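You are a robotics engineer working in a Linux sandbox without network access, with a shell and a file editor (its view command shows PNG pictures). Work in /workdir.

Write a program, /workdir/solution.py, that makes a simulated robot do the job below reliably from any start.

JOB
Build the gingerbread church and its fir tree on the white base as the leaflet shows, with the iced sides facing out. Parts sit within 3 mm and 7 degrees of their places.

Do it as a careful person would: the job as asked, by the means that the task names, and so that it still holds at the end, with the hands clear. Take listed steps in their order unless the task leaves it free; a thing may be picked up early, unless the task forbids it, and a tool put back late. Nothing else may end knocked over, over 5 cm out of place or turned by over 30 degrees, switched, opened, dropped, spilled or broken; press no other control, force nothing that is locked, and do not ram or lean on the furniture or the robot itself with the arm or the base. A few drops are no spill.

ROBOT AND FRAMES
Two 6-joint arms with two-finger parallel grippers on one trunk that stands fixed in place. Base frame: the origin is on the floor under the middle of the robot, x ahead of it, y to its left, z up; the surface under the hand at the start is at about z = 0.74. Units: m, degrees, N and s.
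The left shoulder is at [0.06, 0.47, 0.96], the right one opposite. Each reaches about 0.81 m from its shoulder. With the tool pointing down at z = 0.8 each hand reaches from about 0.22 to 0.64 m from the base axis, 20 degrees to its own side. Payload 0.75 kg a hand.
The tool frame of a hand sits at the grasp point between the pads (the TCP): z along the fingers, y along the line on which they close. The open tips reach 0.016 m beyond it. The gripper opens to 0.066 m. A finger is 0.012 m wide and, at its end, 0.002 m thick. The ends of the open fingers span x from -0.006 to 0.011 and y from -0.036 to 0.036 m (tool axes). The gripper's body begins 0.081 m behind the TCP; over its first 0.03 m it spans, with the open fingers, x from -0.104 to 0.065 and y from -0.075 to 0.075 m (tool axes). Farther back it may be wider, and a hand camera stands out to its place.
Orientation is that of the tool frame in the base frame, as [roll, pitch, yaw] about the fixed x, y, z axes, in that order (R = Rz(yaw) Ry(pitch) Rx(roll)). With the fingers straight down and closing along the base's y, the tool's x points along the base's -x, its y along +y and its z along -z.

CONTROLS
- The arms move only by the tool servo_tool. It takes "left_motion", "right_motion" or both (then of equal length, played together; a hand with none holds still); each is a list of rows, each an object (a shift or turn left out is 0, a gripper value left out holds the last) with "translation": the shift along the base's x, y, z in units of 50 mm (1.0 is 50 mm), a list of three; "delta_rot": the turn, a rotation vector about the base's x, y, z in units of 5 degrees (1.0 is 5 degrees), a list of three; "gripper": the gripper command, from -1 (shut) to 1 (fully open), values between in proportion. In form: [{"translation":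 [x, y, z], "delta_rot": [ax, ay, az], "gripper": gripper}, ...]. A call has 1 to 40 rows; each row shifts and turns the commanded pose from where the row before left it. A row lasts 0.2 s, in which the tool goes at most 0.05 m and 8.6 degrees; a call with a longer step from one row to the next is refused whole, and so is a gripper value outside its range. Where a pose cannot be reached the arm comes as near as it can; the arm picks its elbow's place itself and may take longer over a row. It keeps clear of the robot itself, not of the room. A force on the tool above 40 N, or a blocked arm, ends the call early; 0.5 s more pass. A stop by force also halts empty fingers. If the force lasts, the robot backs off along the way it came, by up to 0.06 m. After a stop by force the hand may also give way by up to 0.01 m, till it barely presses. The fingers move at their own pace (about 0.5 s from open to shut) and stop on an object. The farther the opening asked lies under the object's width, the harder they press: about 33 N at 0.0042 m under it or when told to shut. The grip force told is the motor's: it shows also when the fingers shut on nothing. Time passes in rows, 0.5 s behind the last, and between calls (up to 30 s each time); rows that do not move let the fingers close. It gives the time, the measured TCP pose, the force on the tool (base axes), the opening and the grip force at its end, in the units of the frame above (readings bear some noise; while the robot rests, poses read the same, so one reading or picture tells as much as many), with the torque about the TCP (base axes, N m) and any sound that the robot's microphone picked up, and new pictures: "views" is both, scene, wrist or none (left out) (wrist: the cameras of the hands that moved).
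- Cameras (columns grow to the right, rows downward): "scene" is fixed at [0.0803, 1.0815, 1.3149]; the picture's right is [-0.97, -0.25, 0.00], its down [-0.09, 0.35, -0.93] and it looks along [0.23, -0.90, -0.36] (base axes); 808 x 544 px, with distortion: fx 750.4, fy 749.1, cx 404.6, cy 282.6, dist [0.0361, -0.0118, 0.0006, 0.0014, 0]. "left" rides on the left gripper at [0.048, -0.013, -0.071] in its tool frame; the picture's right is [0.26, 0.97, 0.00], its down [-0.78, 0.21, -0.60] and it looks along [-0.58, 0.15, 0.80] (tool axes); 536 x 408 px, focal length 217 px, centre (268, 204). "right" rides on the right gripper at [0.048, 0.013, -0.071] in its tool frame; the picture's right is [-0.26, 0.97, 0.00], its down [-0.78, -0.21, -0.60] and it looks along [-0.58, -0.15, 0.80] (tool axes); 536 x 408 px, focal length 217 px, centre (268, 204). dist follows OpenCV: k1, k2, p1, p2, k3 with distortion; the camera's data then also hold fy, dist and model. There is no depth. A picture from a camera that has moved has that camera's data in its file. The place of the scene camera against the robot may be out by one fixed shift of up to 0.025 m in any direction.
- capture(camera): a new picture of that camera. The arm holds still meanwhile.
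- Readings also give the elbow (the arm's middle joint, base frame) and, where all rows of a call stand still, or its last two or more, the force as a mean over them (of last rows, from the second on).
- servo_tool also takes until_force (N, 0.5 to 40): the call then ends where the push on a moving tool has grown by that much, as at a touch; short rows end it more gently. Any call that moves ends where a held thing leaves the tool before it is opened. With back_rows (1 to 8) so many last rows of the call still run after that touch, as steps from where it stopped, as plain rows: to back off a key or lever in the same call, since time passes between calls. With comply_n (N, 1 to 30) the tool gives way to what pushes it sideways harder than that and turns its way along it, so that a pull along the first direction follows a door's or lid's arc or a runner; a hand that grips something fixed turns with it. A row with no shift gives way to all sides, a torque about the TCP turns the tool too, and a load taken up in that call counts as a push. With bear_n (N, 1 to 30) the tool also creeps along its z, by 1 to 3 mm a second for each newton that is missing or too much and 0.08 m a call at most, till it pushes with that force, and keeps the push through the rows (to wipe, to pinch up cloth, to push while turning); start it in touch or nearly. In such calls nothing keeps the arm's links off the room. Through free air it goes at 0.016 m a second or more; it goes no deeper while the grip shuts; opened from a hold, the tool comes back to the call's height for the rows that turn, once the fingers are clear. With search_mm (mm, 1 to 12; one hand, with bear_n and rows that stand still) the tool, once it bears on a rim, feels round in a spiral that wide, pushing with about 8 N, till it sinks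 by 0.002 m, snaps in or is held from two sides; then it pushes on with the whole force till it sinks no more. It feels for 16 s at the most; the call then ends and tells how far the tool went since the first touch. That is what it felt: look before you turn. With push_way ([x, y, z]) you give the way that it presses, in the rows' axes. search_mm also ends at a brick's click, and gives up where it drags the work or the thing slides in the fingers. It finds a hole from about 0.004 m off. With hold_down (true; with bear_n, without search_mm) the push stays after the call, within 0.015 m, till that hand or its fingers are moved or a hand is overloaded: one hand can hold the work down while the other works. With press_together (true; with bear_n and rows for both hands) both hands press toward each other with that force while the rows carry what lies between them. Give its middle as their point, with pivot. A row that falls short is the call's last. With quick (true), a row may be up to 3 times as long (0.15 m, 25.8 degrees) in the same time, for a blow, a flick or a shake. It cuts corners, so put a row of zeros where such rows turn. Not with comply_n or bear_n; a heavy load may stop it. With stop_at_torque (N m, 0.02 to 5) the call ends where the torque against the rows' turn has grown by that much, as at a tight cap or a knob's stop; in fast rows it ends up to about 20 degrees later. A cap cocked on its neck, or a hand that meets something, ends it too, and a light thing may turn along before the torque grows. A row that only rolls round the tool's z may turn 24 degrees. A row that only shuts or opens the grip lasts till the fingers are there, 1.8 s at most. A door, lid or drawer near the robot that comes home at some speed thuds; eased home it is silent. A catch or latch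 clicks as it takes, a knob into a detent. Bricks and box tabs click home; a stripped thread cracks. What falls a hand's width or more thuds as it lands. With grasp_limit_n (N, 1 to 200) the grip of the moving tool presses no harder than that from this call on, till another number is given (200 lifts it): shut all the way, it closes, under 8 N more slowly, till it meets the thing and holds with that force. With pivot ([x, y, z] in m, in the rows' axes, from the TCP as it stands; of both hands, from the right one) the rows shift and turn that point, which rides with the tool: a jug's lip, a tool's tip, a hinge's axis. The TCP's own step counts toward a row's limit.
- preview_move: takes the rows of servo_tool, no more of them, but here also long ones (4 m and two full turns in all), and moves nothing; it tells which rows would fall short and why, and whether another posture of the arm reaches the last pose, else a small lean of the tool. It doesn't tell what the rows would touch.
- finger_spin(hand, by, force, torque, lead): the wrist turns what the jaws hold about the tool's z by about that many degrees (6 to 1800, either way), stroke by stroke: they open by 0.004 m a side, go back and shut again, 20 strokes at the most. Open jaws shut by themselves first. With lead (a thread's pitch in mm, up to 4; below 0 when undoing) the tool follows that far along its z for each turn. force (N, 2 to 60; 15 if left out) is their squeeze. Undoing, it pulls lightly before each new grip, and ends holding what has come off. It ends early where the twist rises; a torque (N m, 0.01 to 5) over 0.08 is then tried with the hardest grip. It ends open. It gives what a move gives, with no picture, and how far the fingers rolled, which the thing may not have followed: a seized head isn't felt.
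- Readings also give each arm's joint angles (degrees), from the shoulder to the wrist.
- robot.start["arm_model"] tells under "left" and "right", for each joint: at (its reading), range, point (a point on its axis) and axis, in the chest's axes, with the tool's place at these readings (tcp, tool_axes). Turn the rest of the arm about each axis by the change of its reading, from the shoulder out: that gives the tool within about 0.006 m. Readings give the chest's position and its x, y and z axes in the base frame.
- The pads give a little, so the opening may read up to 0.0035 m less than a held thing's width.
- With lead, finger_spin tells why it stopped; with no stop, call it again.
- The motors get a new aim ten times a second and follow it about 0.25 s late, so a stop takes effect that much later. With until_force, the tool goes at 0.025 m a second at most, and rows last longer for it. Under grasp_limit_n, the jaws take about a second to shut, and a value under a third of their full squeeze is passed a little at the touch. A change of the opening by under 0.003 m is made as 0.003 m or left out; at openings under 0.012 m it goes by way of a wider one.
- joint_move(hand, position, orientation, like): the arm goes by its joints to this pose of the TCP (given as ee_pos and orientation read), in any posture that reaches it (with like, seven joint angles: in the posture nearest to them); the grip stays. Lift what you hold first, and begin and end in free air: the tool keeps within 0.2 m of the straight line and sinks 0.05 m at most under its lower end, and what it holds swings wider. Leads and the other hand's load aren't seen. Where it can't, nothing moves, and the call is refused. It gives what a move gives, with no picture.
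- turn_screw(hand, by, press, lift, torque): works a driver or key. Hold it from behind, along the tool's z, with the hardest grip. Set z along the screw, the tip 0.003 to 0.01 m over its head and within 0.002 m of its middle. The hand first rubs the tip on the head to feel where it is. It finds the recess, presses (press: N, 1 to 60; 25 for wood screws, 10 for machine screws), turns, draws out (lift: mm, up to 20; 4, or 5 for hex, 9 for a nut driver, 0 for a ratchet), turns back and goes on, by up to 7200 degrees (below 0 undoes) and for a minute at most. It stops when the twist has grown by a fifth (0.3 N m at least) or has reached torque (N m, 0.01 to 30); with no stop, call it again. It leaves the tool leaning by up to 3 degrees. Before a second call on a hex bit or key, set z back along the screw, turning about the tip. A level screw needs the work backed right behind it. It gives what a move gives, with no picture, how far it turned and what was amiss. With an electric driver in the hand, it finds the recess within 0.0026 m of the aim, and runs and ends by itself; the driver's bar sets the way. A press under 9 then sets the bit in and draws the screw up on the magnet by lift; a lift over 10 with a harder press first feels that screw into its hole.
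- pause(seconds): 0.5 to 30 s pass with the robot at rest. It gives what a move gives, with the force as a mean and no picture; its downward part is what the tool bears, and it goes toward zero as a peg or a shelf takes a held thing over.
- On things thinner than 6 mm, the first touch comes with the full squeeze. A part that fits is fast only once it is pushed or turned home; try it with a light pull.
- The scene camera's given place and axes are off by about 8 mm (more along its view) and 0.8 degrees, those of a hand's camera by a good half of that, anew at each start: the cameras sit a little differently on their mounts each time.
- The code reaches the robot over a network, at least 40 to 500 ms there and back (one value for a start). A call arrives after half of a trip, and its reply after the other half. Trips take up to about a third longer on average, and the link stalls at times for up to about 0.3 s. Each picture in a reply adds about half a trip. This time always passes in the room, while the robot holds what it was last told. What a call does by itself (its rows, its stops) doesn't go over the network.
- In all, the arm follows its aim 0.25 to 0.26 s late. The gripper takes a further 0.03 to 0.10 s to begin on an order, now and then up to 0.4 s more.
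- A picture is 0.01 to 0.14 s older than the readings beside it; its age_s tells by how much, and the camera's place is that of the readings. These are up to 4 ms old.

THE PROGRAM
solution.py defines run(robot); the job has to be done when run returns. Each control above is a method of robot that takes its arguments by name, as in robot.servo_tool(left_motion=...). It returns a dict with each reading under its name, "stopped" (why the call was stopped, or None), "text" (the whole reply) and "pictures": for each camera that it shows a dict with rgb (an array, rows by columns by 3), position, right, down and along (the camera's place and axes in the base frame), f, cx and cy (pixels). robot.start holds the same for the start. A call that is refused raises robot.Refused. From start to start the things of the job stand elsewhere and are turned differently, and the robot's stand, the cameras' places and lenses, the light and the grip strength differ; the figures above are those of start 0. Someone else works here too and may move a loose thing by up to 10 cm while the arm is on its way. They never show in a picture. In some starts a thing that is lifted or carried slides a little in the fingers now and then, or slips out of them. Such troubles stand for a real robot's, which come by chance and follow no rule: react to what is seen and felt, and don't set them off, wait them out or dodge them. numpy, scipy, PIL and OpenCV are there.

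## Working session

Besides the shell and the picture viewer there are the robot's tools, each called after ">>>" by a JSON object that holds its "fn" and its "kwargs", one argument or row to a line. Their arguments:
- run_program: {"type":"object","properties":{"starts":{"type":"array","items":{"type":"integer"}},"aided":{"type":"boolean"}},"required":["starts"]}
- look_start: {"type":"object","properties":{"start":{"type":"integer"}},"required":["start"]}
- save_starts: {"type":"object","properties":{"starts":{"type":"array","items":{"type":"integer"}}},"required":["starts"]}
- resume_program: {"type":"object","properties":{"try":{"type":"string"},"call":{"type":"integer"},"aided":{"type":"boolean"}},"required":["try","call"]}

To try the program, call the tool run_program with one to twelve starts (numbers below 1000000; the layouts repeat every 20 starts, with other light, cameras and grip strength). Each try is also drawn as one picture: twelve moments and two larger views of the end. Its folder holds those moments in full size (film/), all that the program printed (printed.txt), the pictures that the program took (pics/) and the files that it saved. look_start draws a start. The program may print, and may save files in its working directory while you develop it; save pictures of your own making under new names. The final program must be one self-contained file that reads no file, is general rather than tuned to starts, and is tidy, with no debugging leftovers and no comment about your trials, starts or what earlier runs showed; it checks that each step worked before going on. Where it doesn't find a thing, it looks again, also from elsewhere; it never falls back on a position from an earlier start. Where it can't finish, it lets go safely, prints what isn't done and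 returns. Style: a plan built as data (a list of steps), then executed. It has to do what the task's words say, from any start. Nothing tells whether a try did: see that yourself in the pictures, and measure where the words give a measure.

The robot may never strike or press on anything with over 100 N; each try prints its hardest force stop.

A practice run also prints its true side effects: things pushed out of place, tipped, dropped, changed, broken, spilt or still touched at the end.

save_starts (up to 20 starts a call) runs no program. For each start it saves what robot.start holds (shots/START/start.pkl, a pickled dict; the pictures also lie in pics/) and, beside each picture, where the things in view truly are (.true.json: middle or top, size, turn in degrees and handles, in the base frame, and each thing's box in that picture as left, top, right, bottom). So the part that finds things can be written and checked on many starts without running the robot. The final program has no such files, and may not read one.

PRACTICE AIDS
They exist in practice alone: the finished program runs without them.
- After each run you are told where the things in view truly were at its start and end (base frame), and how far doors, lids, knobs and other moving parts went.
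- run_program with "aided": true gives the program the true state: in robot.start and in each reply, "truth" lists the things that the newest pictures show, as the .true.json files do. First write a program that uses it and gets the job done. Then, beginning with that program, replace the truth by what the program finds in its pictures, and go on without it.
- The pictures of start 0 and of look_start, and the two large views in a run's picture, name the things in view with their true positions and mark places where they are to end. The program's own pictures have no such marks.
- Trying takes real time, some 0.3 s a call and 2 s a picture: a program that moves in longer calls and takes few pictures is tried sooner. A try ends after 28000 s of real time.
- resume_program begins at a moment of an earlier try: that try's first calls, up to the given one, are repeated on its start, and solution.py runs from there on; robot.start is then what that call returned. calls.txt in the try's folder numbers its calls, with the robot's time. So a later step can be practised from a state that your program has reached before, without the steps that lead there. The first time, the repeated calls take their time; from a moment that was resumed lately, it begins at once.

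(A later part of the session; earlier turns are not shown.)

```bash
cd /workdir && cat src/i_plan.py
```

```text
from h_arm import *  # DEV

# ---------------------------------------------------------------- finding free ways and good grips

ROOM = 22.0  # kept around everything on the way
STAND_OFF = 40.0  # from here the open hand goes straight to its grip
LIFT = 28.0  # a part is drawn straight up this far
TALLEST = 130.0  # a part that is not yet found may reach this high anywhere
ROBOT_FRONT = 182.0
ROBOT_STAND = at(ROBOT_FRONT - 200, 0, 632), (200, 1000, 200)


def box_balls(shape, frame):
    """Small balls along the edges of a shape's boxes."""
    points = []
    for middle, half in shape.boxes:
        grid = np.array(list(product(*[np.linspace(-1, 1, int(h / 9) + 2) if h > 5 else [0.0] for h in half])))
        points.append(middle + grid[np.abs(grid).max(1) == 1] * (half - 3))
    points = apply(frame, np.vstack(points))
    return np.c_[points, np.full(len(points), 4.5)]


def loaded_balls(arm, opening=None):
    """Balls for a hand and what it holds."""
    load = [box_balls(arm.held.shape, arm.held.local)] if arm.held else []
    return np.vstack([hand_balls(opening or arm.opening), *load])


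def arm_balls(arm, q, balls):
    """Middles and radii of the given balls of the hand and of balls along the forearm."""
    tool, points, _ = arm.linkage(q)
    forearm = points[:, 2:3] + np.linspace(0, 1, 7)[:, None] * (points[:, 3:4] - points[:, 2:3])
    return np.concatenate([apply(tool, balls[:, :3]), forearm], 1), np.r_[balls[:, 3], np.full(7, 38.0)]


class Obstacles:
    """The things and the robot's stand as boxes, a slope for the leaflet behind them, and the other arm."""

    def __init__(self, arm, without=(), other_at=None):
        self.arm, other = arm, arm.other
        self.boxes = [(thing.pose @ pose(middle), half) for thing in arm.world.things
                      if thing is not arm.held and thing not in without for middle, half in thing.shape.boxes]
        mat = arm.world.things[0].pose
        back = max([450] + [frame[0, 3] + np.abs(frame[0, :3]) @ half for frame, half in self.boxes[1:]])
        self.boxes.append((mat @ pose((back + 30, 0, 0), ry(-50 * DEG)) @ pose((200, 0, -100)), (200, 1000, 100)))
        self.boxes.append(ROBOT_STAND)
        if arm.world.missing:
            self.boxes.append((mat, (1000, 1000, TALLEST)))
        q = other.q[None] if other_at is None else other.joints_for(np.array(other_at))
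        middles, radii = arm_balls(other, q, hand_balls(other.opening))
        self.other = np.vstack(middles), np.tile(radii, len(q))

    def from_other(self, q, balls):
        """For each set of joint angles, how far the arm is from the other one (up to 40 mm)."""
        (middles, radii), (others, sizes) = arm_balls(self.arm, q, balls), self.other
        least = np.full(len(q), 40.0)
        near = (others.max(0) + 120 > middles.min(1)) & (others.min(0) - 120 < middles.max(1))
        for k in np.nonzero(near.all(1))[0]:
            least[k] = min(least[k], (cdist(middles[k], others) - radii[:, None] - sizes).min() - 10)
        return least

    def gaps(self, q, balls):
        """For each set of joint angles, how far the arm is from the nearest obstacle (up to 40 mm)."""
        middles, radii = arm_balls(self.arm, q, balls)
        least = self.from_other(q, balls)
        low, high = (middles - radii[:, None]).min(1) - 40, (middles + radii[:, None]).max(1) + 40
        for frame, half in self.boxes:
            reach = np.abs(frame[:3, :3]) @ half
            near = ((frame[:3, 3] + reach > low) & (frame[:3, 3] - reach < high)).all(1)
            if near.any():
                out = np.abs(apply(inv(frame), middles[near])) - half
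                apart = np.linalg.norm(np.maximum(out, 0), axis=-1) + np.minimum(out.max(-1), 0)
                least[near] = np.minimum(least[near], (apart - radii).min(1))
        return least

    def hidden(self, eyes, points):
        """For each place of a camera, the share of the points that it cannot see."""
        rays = eyes[:, None] - points
        rays /= np.linalg.norm(rays, axis=-1, keepdims=True)
        samples = (points + np.arange(10, 140, 7)[:, None, None, None] * rays).reshape(-1, 3)
        blocked = KDTree(self.other[0]).query(samples, distance_upper_bound=12)[0] < 12
        for frame, half in self.boxes:
            if norm(frame[:3, 3] - points.mean(0)) < 170 and max(half) < 200:
                blocked |= (np.abs(apply(inv(frame), samples)) < half).all(1)
        return blocked.reshape(-1, *rays.shape[:2]).any(0).mean(1)


def route(arm, goal, opening=None):
    """A path of joint angles to the goal that keeps the arm and its load clear of everything."""
    balls, obstacles, chance = loaded_balls(arm, opening), Obstacles(arm), np.random.default_rng(0)
    end_gaps = obstacles.gaps(np.array([arm.wanted, goal]), balls) - 1.5
    rise_and_fold = np.array([[0, -1, 0, 0, 1, 0], [0, -1, 1.6, 0, -0.6, 0]]) * DEG
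    paths = [[arm.wanted, goal]]
    for size in np.linspace(3, 45, 500):
        shares = np.abs(chance.normal(0, 0.12, (2, 1))) * [[1], [-1]] + [[0], [1]]
        vias = arm.wanted + shares * (goal - arm.wanted) + chance.uniform(0, size, (2, 2)) @ rise_and_fold
        vias = np.clip(vias + chance.normal(0, 0.12 * size * DEG, (2, 6)), LOWEST + 4 * DEG, HIGHEST - 4 * DEG)
        paths.append([arm.wanted, *vias, goal])
    best = (-np.inf, None)
    for path in paths:
        for shift, turn in ((60, 30), (12, 6)):
            q = between(path, shift, turn)
            tips = chain(arm.hand, np.vstack([arm.wanted, goal, q]))[0][:, :3, 3]
            needed = np.minimum(ROOM, (end_gaps + 0.25 * cdist(tips[2:], tips[:2])).min(1))
            spare = (obstacles.gaps(q, balls) - needed).min()
            if spare <= best[0]:
                break
        else:
            best = (spare, path[1:])
            if spare >= 0:
                break
    if best[0] < -8:
        raise Trouble(f"there is no free way for the {arm.hand} arm")
    return best[1]


def make_room(arm, q):
    """Parks the other arm if it is empty and in the way of these joint angles."""
    if not arm.other.held and Obstacles(arm).from_other(q, hand_balls(WIDEST)).min() < (40 if arm.held else 25):
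        park(arm.other)


def travel(arm, tool, opening=None, look=None):
    """Goes to a pose by a free way."""
    goal = arm.joints_for(tool)
    make_room(arm, between([arm.wanted, goal], 40, 20))
    arm.move(route(arm, goal, opening), opening, look)


def parking(arm):
    return pose(shoulder(arm.hand) + (190, 0, 80), DOWN)


def park(arm):
    if norm(gap(parking(arm), arm.pose)[:3]) > 40:
        arm.move(route(arm, arm.joints_for(parking(arm))))


def backed(tool, by=STAND_OFF):
    return tool @ pose((0, 0, -by))


def viewpoint(arm, points, towards, distance, other_at=None):
    """A free tool pose whose camera sees the points, as nearly as it can from one of the given directions."""
    lens, middle, towards = arm.view.lens, points.mean(0), np.array(towards, float)
    ray = lens.rays((lens.width / 2, 0.25 * lens.height))
    onto_ray = orthonormal([(1, 0, 0), np.cross(ray, (1, 0, 0)) / norm(ray), ray / norm(ray)]).T
    turns = rz(np.arange(0, 360, 20) * DEG)
    axes = (turns[:, None] @ ry(np.pi + np.arange(5, 96, 13) * DEG)).reshape(-1, 1, 3, 3)
    cameras = np.vstack([pose(middle - axes[..., 2] * (distance + farther), axes @ turns @ onto_ray)
                         for farther in (0, 35, 75, 125, 190)])
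    q = arm.joints_for(cameras @ inv(arm.camera.local))
    effort = np.where(leeway(q) > 5, 0.3 * np.abs(q - arm.q).max(-1) + 0.3 * cameras[..., 2, 1], np.inf)
    rolls = np.arange(len(q)), effort.argmin(1)
    cameras, q, costs = np.r_[[arm.camera.pose], cameras[rolls]], np.r_[[arm.q], q[rolls]], np.r_[-0.25, effort[rolls]]
    pixels = lens.project(apply(inv(arm.camera.pose), points))
    u, v = np.clip(pixels, 0, (lens.width - 1, lens.height - 1)).astype(int).T
    costs[0] += 6 * np.mean(~shrunk(hand_mask(lens, arm.camera.local, arm.opening) == 0, 22)[v, u])
    sights = cameras[:, :3, 3] - middle
    costs += np.abs(np.linalg.norm(sights, axis=1) - distance) / 70
    costs += np.sqrt(8 * cdist(sights, towards, "cosine").min(1))
    some = np.argsort(costs)[:min(200, np.isfinite(costs).sum())]
    obstacles = Obstacles(arm, [arm.other.held], other_at)
    some = some[obstacles.gaps(q[some], hand_balls(WIDEST)) > 28]
    if not len(some):
        return None
    return arm.tool_at(q[some[np.argmin(costs[some] + 4 * obstacles.hidden(cameras[some, :3, 3], points))]])


# tool: its pose in the part's frame; bite: how far under the width the fingers close; force: the least squeeze wanted
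Grip = namedtuple("Grip", "tool width opening bite force flat cost")
FIRM, LIGHT = (3.1, 20.0), (1.35, 3.0)  # bite and force for a plate


def grips_at(spots, yaws, tilts, width, opening, squeeze, flat=True):
    """Grips on spots (x, y, z, cost) of a part, closing along its y turned by a yaw, leaning sideways."""
    return [Grip(pose(spot[:3], rz(yaw * DEG) @ ry(tilt * DEG) @ DOWN) @ pose(-PAD), width, opening, *squeeze, flat,
                 spot[3] + (tilt / 45) ** 2) for spot, yaw, tilt in product(spots, yaws, tilts)]


def plate_grips(*spots, tilts=range(-80, 81, 10), squeeze=FIRM):
    spots = {(x * sign, 0, z, cost) for x, z, cost in spots for sign in (-1, 1)}
    return grips_at(sorted(spots), (0, 180), tilts, 8.0, 26.0, squeeze)


def low_grips(*spots, squeeze=FIRM):
    """Grips on a plate from below and from the sides, which leave its top free."""
    grips = plate_grips(*[(x, z, 0) for x, z in spots], tilts=range(90, 271, 18), squeeze=squeeze)
    return [grip._replace(cost=1) for grip in grips if apply(grip.tool, PAD)[0] * grip.tool[0, 2] < 10]


def edge_grips(x, z, across, width, squeeze=(5.5, 12.0)):
    """Grips from edge to edge of a plate that lies on its face, closing at an angle to its height."""
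    turns = [ry((across + half) * DEG) @ rx(side * DEG) for half, side in product((0, 180), (-90, 90))]
    spots, opening = [(0, 0, 3.5, 0), (0, 0, 5, 1.5)], min(width + 16, WIDEST)
    level = grips_at(spots, [0], range(-45, 46, 15), width, opening, squeeze)
    return [grip._replace(tool=pose((x, 0, z), turn) @ grip.tool, flat=False) for turn, grip in product(turns, level)]


FALLEN_GRIPS = {
    GABLE: low_grips((0, 16), (30, 28)) + edge_grips(0, 3.5, 90, 56),
    LONG_WALL: low_grips((0, 16), (42, 26)) + edge_grips(-49, 41, 0, 58) + edge_grips(49, 41, 0, 58),
    NARROW_WALL: low_grips((0, 18), (0, 50)) + edge_grips(0, 30, 90, 42) + edge_grips(0, 90, 90, 42),
    WIDE_WALL: low_grips((0, 18), (10, 50)) + edge_grips(0, 30, 90, 54) + edge_grips(0, 90, 90, 54),
    TREE_FOOT: low_grips((0, 10)) + edge_grips(0, 3.5, 90, 30),
    SPIRE_FOOT: low_grips((0, 10)) + edge_grips(0, 9, 90, 50),
    TREE_TOP: low_grips((13, 8), squeeze=LIGHT) + edge_grips(0, 22, 90, 47, (2.5, 4.0)),
    SPIRE_TOP: low_grips((13, 9)) + edge_grips(0, 2, 90, 50),
}
GRIPS = {
    GABLE: plate_grips((0, 78, 0), (20, 68, 0.6)),
    LONG_WALL: plate_grips((0, 52, 0), (10, 55, 0.5), (25, 55, 1.2), (44, 55, 2.5)),
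    NARROW_WALL: plate_grips((0, 108, 0), (10, 116, 0.5), (8, 88, 0.4)),
    WIDE_WALL: plate_grips((0, 108, 0), (0, 117, 0.2), (7, 118, 0.4), (15, 116, 0.7), (14, 88, 0.7)),
    TREE_FOOT: plate_grips((0, 26, 0), (12, 40, 0.8)),
    SPIRE_FOOT: plate_grips((0, 23, 0), (10.5, 44, 0.8)),
    TREE_TOP: plate_grips((0, 55, 0), (0, 34, 0.5), squeeze=LIGHT),
    SPIRE_TOP: plate_grips((0, 64, 0), (0, 40, 0.5)),
    ROOF: grips_at([(0, 0, 17.5, 0)], range(0, 360, 15), range(-50, 51, 10), 20.0, 44.0, (4.3, 17.0), flat=False),
    STICK: grips_at([(0, 0, 3, 0), (-20, 0, 3, 0.7), (20, 0, 3, 0.7)], (0, 180), range(-50, 51, 10), 10.2, 28.0,
                    (1.75, 3.5)),
    LID: grips_at([(0, 0, 12, 0)], (90, 270), range(-60, 61, 10), 58.0, WIDEST, (5.5, 16.0)),
}


def strain(arm, part, tools, openings):
    """How ill each row of tool poses suits the arm: infinite if out of reach or not free."""
    q, obstacles = arm.joints_for(tools), Obstacles(arm, [part], other_at=[parking(arm.other)])
    spare, costs = leeway(q).min(1), np.full(len(q), np.inf)
    smooth = np.abs(np.diff(q, axis=1)).max((1, 2)) < 70 * DEG
    for opening in set(openings):
        fit = (spare > 0) & smooth & np.equal(openings, opening)
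        if fit.any():
            gaps = obstacles.gaps(q[fit].reshape(-1, 6), hand_balls(opening)).reshape(fit.sum(), -1).min(1)
            costs[fit] = np.where(gaps > 0.5, 3 * np.exp(-spare[fit] / 8) + 3 * np.exp(-np.abs(gaps) / 4), np.inf)
    return costs


def mistrust(arm, grips):
    """A cost for each grip that is like those with which the arm has failed."""
    return np.array([sum(1.5 * np.exp(-(norm(rotvec(grip.tool[:3, :3].T @ bad.tool[:3, :3])) / 0.4) ** 2)
                         for bad in arm.failed) for grip in grips])


def slackened(grip):
    """The opening that lets go of a part."""
    return min(WIDEST, grip.width + 10)


def taking_costs(arm, part, places, grips):
    """The costs of taking the part, in a row for each place and a column for each grip."""
    tools = (np.array(places)[:, None] @ np.array([grip.tool for grip in grips])).reshape(-1, 4, 4)
    tools = np.stack([backed(tools), tools, shifted(tools, UP * LIFT)], 1)
    return strain(arm, part, tools, [grip.opening for grip in grips] * len(places)).reshape(len(places), len(grips))


def placing_costs(arm, part, ways, grips):
    """For each grip, the cost of the best of the ways into the place, and which that is."""
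    tools = ways[:, None] @ np.array([grip.tool for grip in grips])[:, None]
    tools = np.concatenate([tools, backed(tools[:, :, -1:], 30)], 2)
    costs = np.array([strain(arm, part, some, [slackened(grip) for grip in grips]) for some in tools])
    return costs.min(0) + [grip.cost for grip in grips] + mistrust(arm, grips), costs.argmin(0)


def lies(shape):
    """The poses in which a shape rests on a level surface without a stand."""
    if not shape.stand:
        return [np.eye(4)]
    turns = (0,) if shape is STICK else (-90, 90) if shape.sided else (-90,)
    return [pose(UP * shape.size[1] / 2, rx(turn * DEG)) @ pose(-shape.middle) for turn in turns]


def free_places(part, lie=np.eye(4), most=300):
    """Poses on the mat, among the other things, at which the part would touch nothing."""
    mat, *others = part.world.things
    taken = np.vstack([box_balls(thing.shape, thing.pose)[:, :2] for thing in others if thing is not part])
    tries = np.random.default_rng(0).uniform([*taken.min(0), 0], [*taken.max(0), 360], (6000, 3))
    places = mat.pose @ [at(x, y, 0, yaw) for x, y, yaw in tries[Delaunay(taken).find_simplex(tries[:, :2]) >= 0]] @ lie
    outlines = apply(places, box_balls(part.shape, np.eye(4))[:, :3])[..., :2]
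    room = np.minimum(KDTree(taken).query(outlines)[0], outlines[..., 0] - ROBOT_FRONT).min(1)
    return places[room >= min(ROOM, room.max())][:most]


def resting_places(part):
    if not part.stand:
        return free_places(part)
    return part.stand.pose @ [at(0, 0, part.shape.raised, yaw) for yaw in (0, 180)]


# An arm with the grips that it could use and what each would cost.
Choice = namedtuple("Choice", "arm grips costs")
# One arm takes the part and either goes one of the ways with it or leaves it to a taker, in the air or at rest.
Transfer = namedtuple("Transfer", "cost part arm grip way meeting taker second in_air", defaults=[None] * 8)
RELAY_COST, DETOUR_COST = 2.5, 8.0


def hands_apart(first, second):
    """Whether two hands can hold a part at once with these grips."""
    if norm(apply(first.tool, PAD) - apply(second.tool, PAD)) < 14 or first.tool[:3, 2] @ second.tool[:3, 2] > 0.6:
        return False
    balls = [hand_balls(grip.opening) for grip in (first, second)]
    middles = [apply(grip.tool, own[:, :3]) for grip, own in zip((first, second), balls)]
    return (cdist(*middles) - 1.15 * (balls[0][:, 3:] + balls[1][:, 3])).min() > 5


def meeting_in_air(part, arm, first, taker, second):
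    """The cost and the pose at which one hand best passes the part to the other."""
    a, b = first.tool[:3, 2], second.tool[:3, :3] @ rx(DEG) @ UP
    side, up = (b - a) * SIDE[arm.hand] / norm(b - a), -(a + b) / norm(a + b)
    yaw, roll, pitch = np.array(list(product(range(-40, 41, 20), range(-30, 31, 15), range(-60, 1, 20)))).T * DEG
    turns = rz(yaw) @ ry(pitch) @ rx(roll) @ np.array([np.cross(side, up), side, up])
    height = arm.world.things[0].pose[2, 3] + 235 + 0.5 * max(0, part.shape.size[2] - 80)
    places = np.vstack([pose((x, y, height), turns) for x, y in product((220, 300), (-70, 0, 70))])
    places = places @ pose(-apply(second.tool, PAD))
    holds = (arm, first), (taker, second)
    q = [hand.joints_for(np.stack([places @ grip.tool, backed(places @ grip.tool)], 1)) for hand, grip in holds]
    costs = sum(3 * np.exp(-leeway(own).min(1) / 12) for own in q) + 0.3 * (1 - places[:, 2, 2])
    some = np.argsort(costs)[:8]
    costs = costs[some] + sum(taking_costs(hand, part, places[some], [grip])[:, 0] for hand, grip in holds)
    return costs.min(), places[some[costs.argmin()]]


def relay_in_air(part, giver, taker):
    """The best way to pass a part from hand to hand."""
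    best, costs, tried = Transfer(np.inf), RELAY_COST + giver.costs[:, None] + taker.costs, 0
    for i, j in zip(*np.unravel_index(np.argsort(costs, None), costs.shape)):
        first, second = giver.grips[i], taker.grips[j]
        if costs[i, j] >= best.cost or tried > 12:
            break
        if hands_apart(first, second):
            tried += 1
            cost, meeting = meeting_in_air(part, giver.arm, first, taker.arm, second)
            if costs[i, j] + cost < best.cost:
                best = Transfer(costs[i, j] + cost, part, giver.arm, first, None, meeting, taker.arm, second, True)
    return best


def relay_at_rest(part, giver, taker):
    """The best way to put a part down and take it anew."""
    places, costs, grips = resting_places(part), RELAY_COST, []
    for choice in (giver, taker):
        some = np.argsort(choice.costs)[:3000 // len(places)]
        table = choice.costs[some] + taking_costs(choice.arm, part, places, [choice.grips[k] for k in some])
        costs = costs + table.min(1)
        grips.append([choice.grips[k] for k in some[table.argmin(1)]])
    k = costs.argmin()
    return Transfer(costs[k], part, giver.arm, grips[0][k], None, places[k], taker.arm, grips[1][k], False)


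def go_between(arm, shape, taker):
    """The grips with which an arm could hold a plate for the taker, who can place it."""
    grips, order = GRIPS[shape] + FALLEN_GRIPS[shape], np.argsort(taker.costs)[:40]
    costs = [next((taker.costs[k] for k in order if hands_apart(grip, taker.grips[k])), np.inf) for grip in grips]
    return Choice(arm, grips, DETOUR_COST + np.add(costs, [grip.cost + 4 * (not grip.flat) for grip in grips]))


def present_grip(arm):
    return arm.grip._replace(tool=inv(arm.held.local))


def best_transfer(arms, parts, ways):
    """The cheapest way to bring one of the parts to its place, directly or by changes of grip."""
    options, givers, shape = [Transfer(np.inf)], [], parts[0].shape

    def best():
        return min(options, key=lambda option: option.cost)

    def add_relays(takers):
        for taker, (part, giver) in product(takers, sorted(givers, key=lambda entry: entry[1].costs.min())):
            by_hand = taker.arm is not giver.arm and shape in FALLEN_GRIPS
            for relay in [relay_in_air] * by_hand + [relay_at_rest]:
                if RELAY_COST + giver.costs.min() + taker.costs.min() + 0.5 < best().cost:
                    options.append(relay(part, giver, taker))

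    holding = [(arm.held, arm) for arm in arms if arm.held]
    for part, arm in holding or product(parts, arms):
        if holding:
            grips, taking = [present_grip(arm)], np.zeros(1)
        else:
            grips = GRIPS[shape] + (FALLEN_GRIPS.get(shape, []) if part.pose[2, 2] < 0.8 else [])
            taking = taking_costs(arm, part, [part.pose], grips)[0] + mistrust(arm, grips)
        placing, way = placing_costs(arm, part, ways, grips)
        k = np.argmin(taking + placing)
        options.append(Transfer(taking[k] + placing[k], part, arm, grips[k], way[k]))
        givers.append((part, Choice(arm, grips, taking + [0.4 * min(grip.cost, 4) for grip in grips])))
    placers = [Choice(arm, GRIPS[shape], placing_costs(arm, parts[0], ways, GRIPS[shape])[0]) for arm in arms]
    add_relays(placers)
    if best().cost > RELAY_COST + DETOUR_COST and shape in FALLEN_GRIPS:
        add_relays([go_between(placer.arm.other, shape, placer) for placer in placers])
    if best().cost == np.inf:
        raise Lost(parts[0], "cannot be brought to its place by either arm")
    return best()
```

```bash
cd /workdir && cat src/j_find.py; cat dev/harness.py dev/stub.py dev/s.sh dev/lg.sh
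```

```text
from i_plan import *  # DEV

# ---------------------------------------------------------------- finding the things
# Pictures are laid over each other as a map of what is unexplained; each patch is then tried for what it is.

SURE, PLENTY = 0.55, 400  # a thing counts as found by this share of its edge points, or by this surplus of them
CELL = 2.5
GROUND = np.dstack(np.meshgrid(np.arange(150, 800, CELL), np.arange(-800, 800, CELL)))
LEVEL, ASKEW = spread((6, 6, 0.2), (0.2, 0.2, 10)), spread(6, 10)  # doubts about a pose, in the room's axes

Shot = namedtuple("Shot", "arm q view")
Guess = namedtuple("Guess", "thing place stand doubt")
Sighting = namedtuple("Sighting", "merit share guess camera")


def camera_of(shot):
    return shot.arm.tool_at(shot.q) @ shot.arm.camera.local


def novelty(shot, known):
    """For each pixel: -1 where it shows the mat or the base, 0 for a hand or a known thing, and 1 elsewhere."""
    view, cast = shot.view, np.zeros(2)
    hues = hue(cv2.GaussianBlur(view.rgb.astype(np.float32), (5, 5), 0))

    def shows(colour):
        return np.linalg.norm(hues - cast - hue(np.array(colour)), axis=2) < 0.18

    for _ in range(3):
        cast = np.median(np.vstack([cast, hues[shows(TEAL) & ~view.hidden] - hue(np.array(TEAL))]), 0)
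    owner = Drawing(view.lens, camera_of(shot), bodies(known), 1).owner
    on_base = np.isin(owner, [k for k, thing in enumerate(known) if thing.shape is BASE])
    return np.where(shows(TEAL) | shows(WHITE) & on_base, -1, (owner <= 0) | on_base) * ~view.hidden


def cover_map(shots, known):
    """The novelty of the ground as seen from above, a little over the mat."""
    votes = np.zeros(GROUND.shape, np.float32)
    points = np.dstack([GROUND, np.full(GROUND.shape[:2], known[0].pose[2, 3] + TAB)])
    for shot in shots:
        near, image = apply(inv(camera_of(shot)), points), novelty(shot, known).astype(np.float32)
        pixels = shot.view.lens.project(near).astype(np.float32)
        laid = cv2.remap(np.dstack([image, abs(image)]), pixels, None, cv2.INTER_LINEAR)
        votes += laid * (300 / np.linalg.norm(near, axis=2, keepdims=True)) ** 4
    return votes[..., 0] / (votes[..., 1] + 0.02)


def footprint(shape, place, origin, size):
    """The cells of a map with this origin and size that the lower part of a shape covers."""
    cells = np.zeros(size, np.uint8)
    corners = apply(place, shape.boxes[:, :1] + shape.boxes[:, 1:] * list(product((-1, 1), repeat=3)))
    for box in corners[corners[..., 2].min(1) < corners[..., 2].min() + 20]:
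        cv2.fillConvexPoly(cells, cv2.convexHull(np.rint((box[:, :2] - origin) / CELL).astype(np.int32)), 1)
    return cells


def likeness(cover, shape):
    """For each cell, how well the shape's footprint fits there (up to 2), and at which yaw."""
    half, yaws, scores = int(norm(shape.size) / 2 / CELL) + 10, np.arange(0, 180, 6), []
    for yaw in yaws:
        inside = np.max([footprint(own, at(0, 0, 0, yaw), -half * CELL, (2 * half + 1,) * 2)
                         for own in (shape, shape.stand) if own], 0)
        around = cv2.dilate(inside, np.ones((9, 9), np.uint8)) - inside
        kernel = inside / inside.sum() - around / around.sum()
        scores.append(cv2.filter2D(cover, -1, kernel, borderType=cv2.BORDER_CONSTANT))
    return np.max(scores, 0), yaws[np.argmax(scores, 0)]


def set_out(guess, scale=1.0):
    """Enters a thing, with its stand, as found on the mat."""
    thing, world = guess.thing, guess.thing.world
    lowest, mat = thing, world.things[0]
    thing.put(mat, guess.place, spread(0.05, 0.05))
    if guess.stand:
        if thing.stand:
            world.things.remove(thing.stand)
        local = inv(mat.pose) @ guess.place @ at(0, 0, -thing.shape.raised)
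        lowest = thing.stand = world.add(guess.stand, mat, local, spread(0.05, 0.05))
        thing.put(lowest, guess.place, spread((0.4, 0.3, 0.1), (0.7, 0.1, 0.5)))
    lowest.unsettle(guess.doubt * scale, lowest.level())
    world.things.append(thing)
    world.missing.remove(thing)


def clashes(shape, place, things):
    """Whether a shape at this place would lie largely inside one of the things."""
    points = box_balls(shape, place)[:, :3]
    outside = (np.abs(apply(inv(thing.pose), points)[:, None] - thing.shape.boxes[:, 0]) - thing.shape.boxes[:, 1]
               for thing in things if thing.shape in GRIPS)
    return any(np.mean(own.max(2).min(1) < 0) > 0.4 for own in outside)


def sighting(guess, shots, known, play):
    """Tries a guess on the pictures that would show most of it, with this play in the cameras' poses."""
    trial, shape = World(), guess.thing.shape
    for thing in known:
        if thing.shape in (MAT, BASE) or norm(gap(thing.pose, guess.place)[:2]) < 140:
            trial.add(thing.shape, None, thing.pose, spread(0.2, 0.02))
    count = len(trial.things)
    trial.missing.append(Thing(trial, shape, None, guess.place, spread(1, 1)))
    set_out(guess._replace(thing=trial.missing[0]))

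    def shown(shot):
        owner = Drawing(shot.view.lens.scaled(0.25), camera_of(shot), bodies(trial.things), 1).owner
        return (owner >= count) & (cv2.resize(shot.view.hidden.astype(np.uint8), owner.shape[::-1]) == 0)

    found, due, camera = 0.0, 40.0, None
    for shot in sorted(shots, key=lambda shot: -shown(shot).sum())[:3]:
        if shown(shot).sum() > 20:
            camera = Frame(trial, None, camera_of(shot), play)
            view = shot.view.cropped(4 * np.argwhere(shown(shot)), 48)
            trial.fit(view, camera, WIDE if shape is not BASE else WIDER[:2] + WIDER)
            found += sum(thing.match * thing.edges for thing in trial.things[count:])
            due += sum(thing.edges for thing in trial.things[count:])
    place = trial.things[count].pose @ at(0, 0, shape.raised if guess.stand else 0)
    if shape is STICK:
        place = place @ pose(rotation=rx(-np.arctan2(place[2, 1], place[2, 2])))
    found *= not clashes(shape, place, known)
    return Sighting(found - 0.35 * due, found / due, guess._replace(place=place), camera and camera.pose)


def traces(thing, shot):
    """A picture's palette for a lost thing, and the lines of sight (spot on the mat, slant) that show its colour."""
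    palette, (mat, *others) = Palette(shot.view, camera_of(shot), thing, 90), thing.world.things
    rays = palette.lens.rays(np.indices(palette.new.shape[::-1]).T) @ palette.camera[:3, :3].T
    rays /= np.minimum(rays[..., 2:], -0.01)
    spots = palette.camera[:3, 3] + rays * (mat.pose[2, 3] - palette.camera[2, 3])
    known = np.array([other.pose[:3, 3] for other in others])
    palette.new &= ((spots > known.min(0) - 100) & (spots < known.max(0) + (30, 100, 100))).all(2)
    return palette, np.dstack([spots, rays])[shrunk(palette.new & palette.plain, 1)]


def tumbled(thing, shots):
    """Yields poses, at any slant, that lay a lost thing over unexplained patches of its colours; the best first."""
    chance, middle, floor = np.random.default_rng(0), thing.shape.middle, thing.world.things[0].pose[2, 3]
    corners = box_balls(thing.shape, pose(-middle))[::3, :3]
    palettes, lines = zip(*sorted((traces(thing, shot) for shot in shots), key=lambda clue: -len(clue[1]))[:5])
    if not len(lines[0]):
        return
    spots, rays = np.split(chance.choice(np.vstack(lines), 6000), 2, 1)
    turns = Rotation.from_quat(chance.normal(size=(6000, 4))).as_matrix()
    turns[::2] = rz(chance.uniform(0, 2 * np.pi, 3000)) @ chance.choice(lies(thing.shape), 3000)[:, :3, :3]
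    heights = chance.exponential(12, 6000) - (turns[:, 2] @ corners.T).min(1)
    broods = pose(spots + rays * heights[:, None], turns)[:, None]
    for size in np.geomspace(1, 0.08, 12):
        places = np.vstack(broods)
        scores = sum(palette.worth(places @ pose(-middle)) for palette in palettes)
        scores = np.where(apply(places, corners)[..., 2].min(1) > floor - 4, scores, -1).reshape(len(broods), -1)
        places = broods[np.arange(len(broods)), scores.argmax(1)][np.argsort(-scores.max(1))[:int(20 + 80 * size)]]
        steps = size * spread(12, 20) * chance.normal(size=(36, 6)) * (chance.random((36, 6)) < 0.6)
        broods = places[:, None] @ [*twist(steps), *pose(rotation=[np.eye(3), rx(np.pi), ry(np.pi), rz(np.pi)])]
    while len(places):
        yield places[0] @ pose(-middle)
        apart = np.linalg.norm(places[:, :3, 2:] - places[0, :3, 2:], axis=1)
        places = places[(apart > (0.3, 12)).any(1)]


def best_sighting(guesses, *evidence):
    """The best of the guesses, after trying it also turned about and, if it has strayed, turned over."""
    seen = max((sighting(guess, *evidence) for guess in guesses), key=lambda option: option.merit)
    guess, middle = seen.guess, seen.guess.thing.shape.middle
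    turns = [rz(np.pi)] + [rx(np.pi), ry(np.pi)] * (guess.doubt is ASKEW)
    places = guess.place @ pose(middle, turns) @ pose(-middle)
    others = [sighting(guess._replace(place=place), *evidence) for place in places]
    note("seen", guess.thing.name, guess.place[:3, 3], guess.place[2, :3], *[(int(s.merit), s.share) for s in (seen, *others)])  # DEV
    return max(seen, *others, key=lambda option: option.merit)


def sightings(sought, shots, play):
    """Yields what best explains each place worth a look, the likeliest first; sought may shrink meanwhile."""
    world = sought[0].world
    known = [thing for thing in world.things if thing not in sought]
    for thing in [thing for thing in sought if thing.haunts]:
        guesses = [Guess(thing, place, None, LEVEL) for place in thing.haunts]
        guesses += [Guess(thing, place, None, ASKEW) for place in islice(tumbled(thing, shots), 3)]
        yield best_sighting(guesses, shots, known, play)
    cover, settled = cover_map(shots, known), np.zeros(GROUND.shape[:2], np.uint8)
    maps = {shape: likeness(cover, shape) for shape in {thing.shape for thing in sought}}
    while sought:
        for thing in set(world.things) - set(known) - set(sought):
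            settled |= footprint(thing.shape, thing.pose, GROUND[0, 0], cover.shape)
        wanted = {thing.shape: thing for thing in sought}
        best = np.max([maps[shape][0] for shape in wanted], 0) * (1 - settled)
        if best.max() < 0.55:
            return
        patch = np.linalg.norm(GROUND - GROUND.reshape(-1, 2)[best.argmax()], axis=2) < 20
        settled, guesses = settled | patch, []
        for shape, thing in wanted.items():
            scores, yaws = (layer[patch] for layer in maps[shape])
            place = known[0].pose @ at(*GROUND[patch][scores.argmax()], shape.raised, yaws[scores.argmax()])
            turns = (0, 90) if shape is LID else (0, 180) if shape.sided else (0,)
            if scores.max() > 0.75 * best.max():
                guesses += [Guess(thing, place @ at(0, 0, 0, turn), shape.stand, LEVEL) for turn in turns]
        yield best_sighting(guesses, shots, known, play)


def glance(arm, spot, toward, distance):
    """Takes a picture of a spot on the mat from a given side, if the arm can."""
    tool = viewpoint(arm, apply(arm.world.things[0].pose, [(*spot, 20)]), [toward], distance, [parking(arm.other)])
    if tool is None:
        return []
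    travel(arm, tool, WIDEST, look=True)
    return [Shot(arm, arm.q, arm.view)]


def sight_base(arm, base):
    """Looks for the base with one hand's camera; its known shape tells how far that arm is out."""
    world, side = arm.world, SIDE[arm.hand]
    for spot in (None, (450, 0), (400, 120 * side), (520, 60 * side), (400, 350 * side), (300, 0), (450, -150 * side)):
        unfitted = world.state()
        shots = glance(arm, spot, (-0.3, 0.3 * side, 1), 330) if spot else [Shot(arm, arm.q, arm.view)]
        world.restore(unfitted)
        for seen in islice(sightings([base], shots, spread(10, 4)), 3 * len(shots)):
            if seen.share > 0.7:
                if base in world.missing:
                    set_out(seen.guess._replace(doubt=spread((60, 60, 0.1), (0, 0, 15))))
                for doubt in (spread(15, 3), spread(4, 1)):
                    world.pin(base, arm.camera, *[inv(seen.camera) @ seen.guess.place] * 2, doubt)
                arm.study()
                return shots
    raise Trouble(f"the {arm.hand} hand's camera does not find the base")


def stations(shots, known):
    """Spots spread evenly over the mat as far as these pictures show it."""
    bare = cv2.erode((cover_map(shots, known) < -0.3).astype(np.uint8), np.ones((7, 7), np.uint8))
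    low, high = np.percentile(GROUND[bare > 0], (0.5, 99.5), axis=0)
    xs, ys = (np.linspace(a, b, 2 * int((b - a) / 230) + 3)[1::2] for a, b in zip(low, high))
    return [(x, y) for k, y in enumerate(ys) for x in xs[::(-1) ** k]]


def search(arms, spots):
    """Looks at these spots, from one side after another, until nothing is missing."""
    world, shots = arms[0].world, []
    for x, y, distance in ((-0.45, 0.1, 240), (0.1, 0.6, 220), (-0.9, -0.3, 220)):
        if not (world.missing and spots):
            break
        for spot in spots:
            arm = max(arms, key=lambda arm: SIDE[arm.hand] * spot[1])
            shots += glance(arm, spot, (x, y * SIDE[arm.hand], 1), distance)
        for seen in islice(sightings(world.missing, shots, spread(3, 0.6)), 8 * len(shots)):
            if seen.share > SURE or seen.merit > PLENTY:
                set_out(seen.guess, 0.35)
        for arm, q, view in shots[-len(spots):]:
            now, arm.q = arm.q, q
            world.explain(view, arm)
            arm.q = now
    return shots


def take_stock(arms, shapes):
    """Finds the base and one part for each of the shapes."""
    world = arms[0].world
    mat = world.add(MAT, None, at(0, 0, 748), spread((0.01, 0.01, 4), 0.02))
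    world.missing += [Thing(world, shape, mat, np.eye(4), spread(1, 1)) for shape in (BASE, *shapes)]
    base, shots = world.missing[0], []
    for arm in arms:
        seat = seat_of_camera(arm.hand, arm.view.lens, arm.view.rgb, arm.opening)
        arm.camera.put(arm, arm.pose @ seat, spread(1, 0.4))
        arm.look()
    for arm in arms:
        shots += sight_base(arm, base)
    base.placed = True
    for _ in range(2):
        world.spots = stations(shots, world.things)
        shots += search(arms, world.spots)
from common import *
from l_main import *
import l_main,a_geom,e_shapes,h_arm,traceback,copyreg,glob
SHAPES=[s for s in vars(e_shapes).values() if isinstance(s,Shape)]; SHAPES+=[s.stand for s in SHAPES if s.stand]
def shape_no(k): return SHAPES[k]
copyreg.pickle(Shape,lambda s:(shape_no,(SHAPES.index(s),)))
def fmt(x):
    if isinstance(x,Transfer):
        g=lambda g:g and '%s t%.0f'%(np.round(apply(g.tool,PAD)),np.arccos(np.clip(-g.tool[2,2],-1,1))/DEG)
        return '%.1f %s %s %s'%(x.cost,x.part.name,x.arm.hand,g(x.grip))+('' if x.meeting is None else ' -> %s %s at %s'%(x.taker.hand,g(x.second),np.round(x.meeting[:3,3])))
    if isinstance(x,np.ndarray): return e6(x) if x.shape==(6,) else str(np.round(x,1))
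    if isinstance(x,tuple): return ' '.join(map(fmt,x))
    return '%.2f'%x if isinstance(x,float) else str(x)
class Counted:
    def __init__(s,robot): s.r,s.n,s.start,s.last,s.Refused=robot,0,robot.start,robot.start,getattr(robot,'Refused',KeyError)
    def __getattr__(s,k):
        f=getattr(s.r,k)
        def g(**kw): s.n+=1; s.last=f(**kw); return s.last
        return g
class Log:
    def __init__(s,robot):
        s.robot,s.k,s.out,s.t0=robot,0,open('out.txt','w',buffering=1),time.time(); HOOK[0]=s.p; HOOK[1]=s.m; s.mv=open('moves.pkl','wb',buffering=0); os.makedirs('L',exist_ok=True)
        study=Arm.study
        def logged(a,*x): study(a,*x); s.shot(a,*x)
        Arm.study=logged
    def p(s,*a): print(s.robot.n,*map(fmt,a),file=s.out)
    def m(s,a,n,pace,touching): pickle.dump((s.robot.n,a.hand,n,pace,touching,a.wanted,a.q,a.aim,a.lead,0,a.force,a.reply['time']),s.mv)
    def shot(s,a,near=None):
        w=a.world; near=near or a.held or min([t for t in w.things if t.shape in GRIPS] or w.things,key=lambda t:norm(apply(t.pose,t.shape.boxes[-1,0])-apply(a.pose,(0,0,30))))
        pickle.dump(dict(hand=a.hand,view=a.view,cam=a.camera.pose,things=[(t.shape,t.pose) for t in w.things],q=a.q,opening=a.opening,truth=a.reply.get('truth'),focus=w.things.index(near) if near in w.things else 0,n=s.robot.n),open('L/%03d.pkl'%s.k,'wb'))
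        s.p('#%d'%s.k,a.hand[0],'t%.0f/%.0f'%(a.reply['time'],time.time()-s.t0),near.name,near.edges,near.match,int(near.area),float(near.alike),'|',*w.said); s.k+=1
    def save(s,arms,i):
        for a in arms: a.robot=None
        pickle.dump((arms,i,s.robot.n),open('state%02d.pkl'%i,'wb'))
        for a in arms: a.robot=s.robot
def dropper(log,R):
    move=Arm.move; S=dict(armed=False)
    def patched(a,path=(),opening=None,look=None,pace=1.0,**k):
        if S['armed'] and a.held and len(path) and pace==1.0:
            S['armed']=False; stops=between([a.wanted,*path],20); n=int(R.uniform(.1,.65)*len(stops))+1
            rows=a.rows(stops[:n],1.0)[:38]; g=2*(a.grip.width-a.grip.bite)/WIDEST-1; rows[max(0,len(rows)-4)]['gripper']=min(1,g+.3)
            a.read(a.robot.servo_tool(**{a.hand+'_motion':rows+[{},{'gripper':g}]})); a.wanted=a.q; part,a.held=a.held,None
            log.p('EVENT drop',part.name,part.pose[:3,3]); raise Lost(part,'was dropped')
        return move(a,path,opening,look,pace,**k)
    Arm.move=patched
    return S
def skewer(log,R):
    import k_skills
    line=k_skills.line_up; done=[]
    def patched(arm,target):
        p=arm.held
        if p.shape in done: return line(arm,target)
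        done.append(p.shape); a=R.uniform(0,6.28) if p.shape not in (ROOF,STICK) else R.choice([1,-1])*np.pi/2
        d=np.array([np.cos(a),np.sin(a),0])*(3.5 if p.shape in (ROOF,STICK) else 2.8); log.p('EVENT skew',p.name,d)
        return line(arm,lambda:shifted(target(),d))
    k_skills.line_up=patched
def go(robot,resume=None,last=16,drops=(),skip=(),skew=False):
    robot=Counted(robot); log=Log(robot)
    if skew: skewer(log,np.random.default_rng(int(robot.start['left_ee_pos'][0]*1e4)))
    D=dropper(log,np.random.default_rng(int(robot.start['left_ee_pos'][0]*1e4))); gone=[]
    l_main.unfinished=lambda w:[s for s in unfinished(w) if not any(s is g for g in gone)]
    def step(arms,mishaps):
        w=arms[0].world; i=[s is (l_main.unfinished(w) or PLAN[-1:])[0] for s in PLAN].index(True)
        if not mishaps: log.save(arms,i); log.p('STEP',i,PLAN[i].shape.name)
        if drops:
            w.spots=[]
            if not mishaps: D['armed']=i in drops
            if len(mishaps)>=4 or i in skip or sum('nowhere' in str(m) for m in mishaps):
                log.p('EVENT skip',i); get_clear(arms)
                for a in arms:
                    if a.held:
                        with suppress(Trouble): put_away(a)
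                    if a.held: p=a.held; a.held=None; a.move(opening=60,rest=2); w.things.remove(p)
                w.missing.clear(); mishaps.clear(); gone.append(PLAN[i])
                if not l_main.unfinished(w): raise SystemExit
                return step(arms,mishaps)
        if i>=last or (last==0 and w.missing): raise SystemExit
    HOOK[2]=step
    try:
        if resume:
            arms,first,robot.n=pickle.load(open(resume,'rb')); it=iter(arms)
            for a in arms: a.robot=robot
            l_main.World=lambda:arms[0].world; l_main.Arm=lambda *a:next(it); l_main.take_stock=lambda *a:0
        l_main.run(robot)
    except SystemExit: pass
    except Exception: traceback.print_exc(file=log.out)
import sys; sys.path.insert(0,'/workdir/dev')
from harness import go
def run(robot): go(robot)
for d in /workdir/runs/$1_*; do echo $d; grep -E "PLACED|TROUBLE|STOP|Error|transfer.*->|EVENT" $d/out.txt | cut -c1-170; tail -2 $d/out.txt; done
awk -v a=$2 -v b=$3 '$1>=a && $1<=b' /workdir/runs/$1/out.txt | grep -E '^[0-9]' | cut -c1-${4:-170}
```

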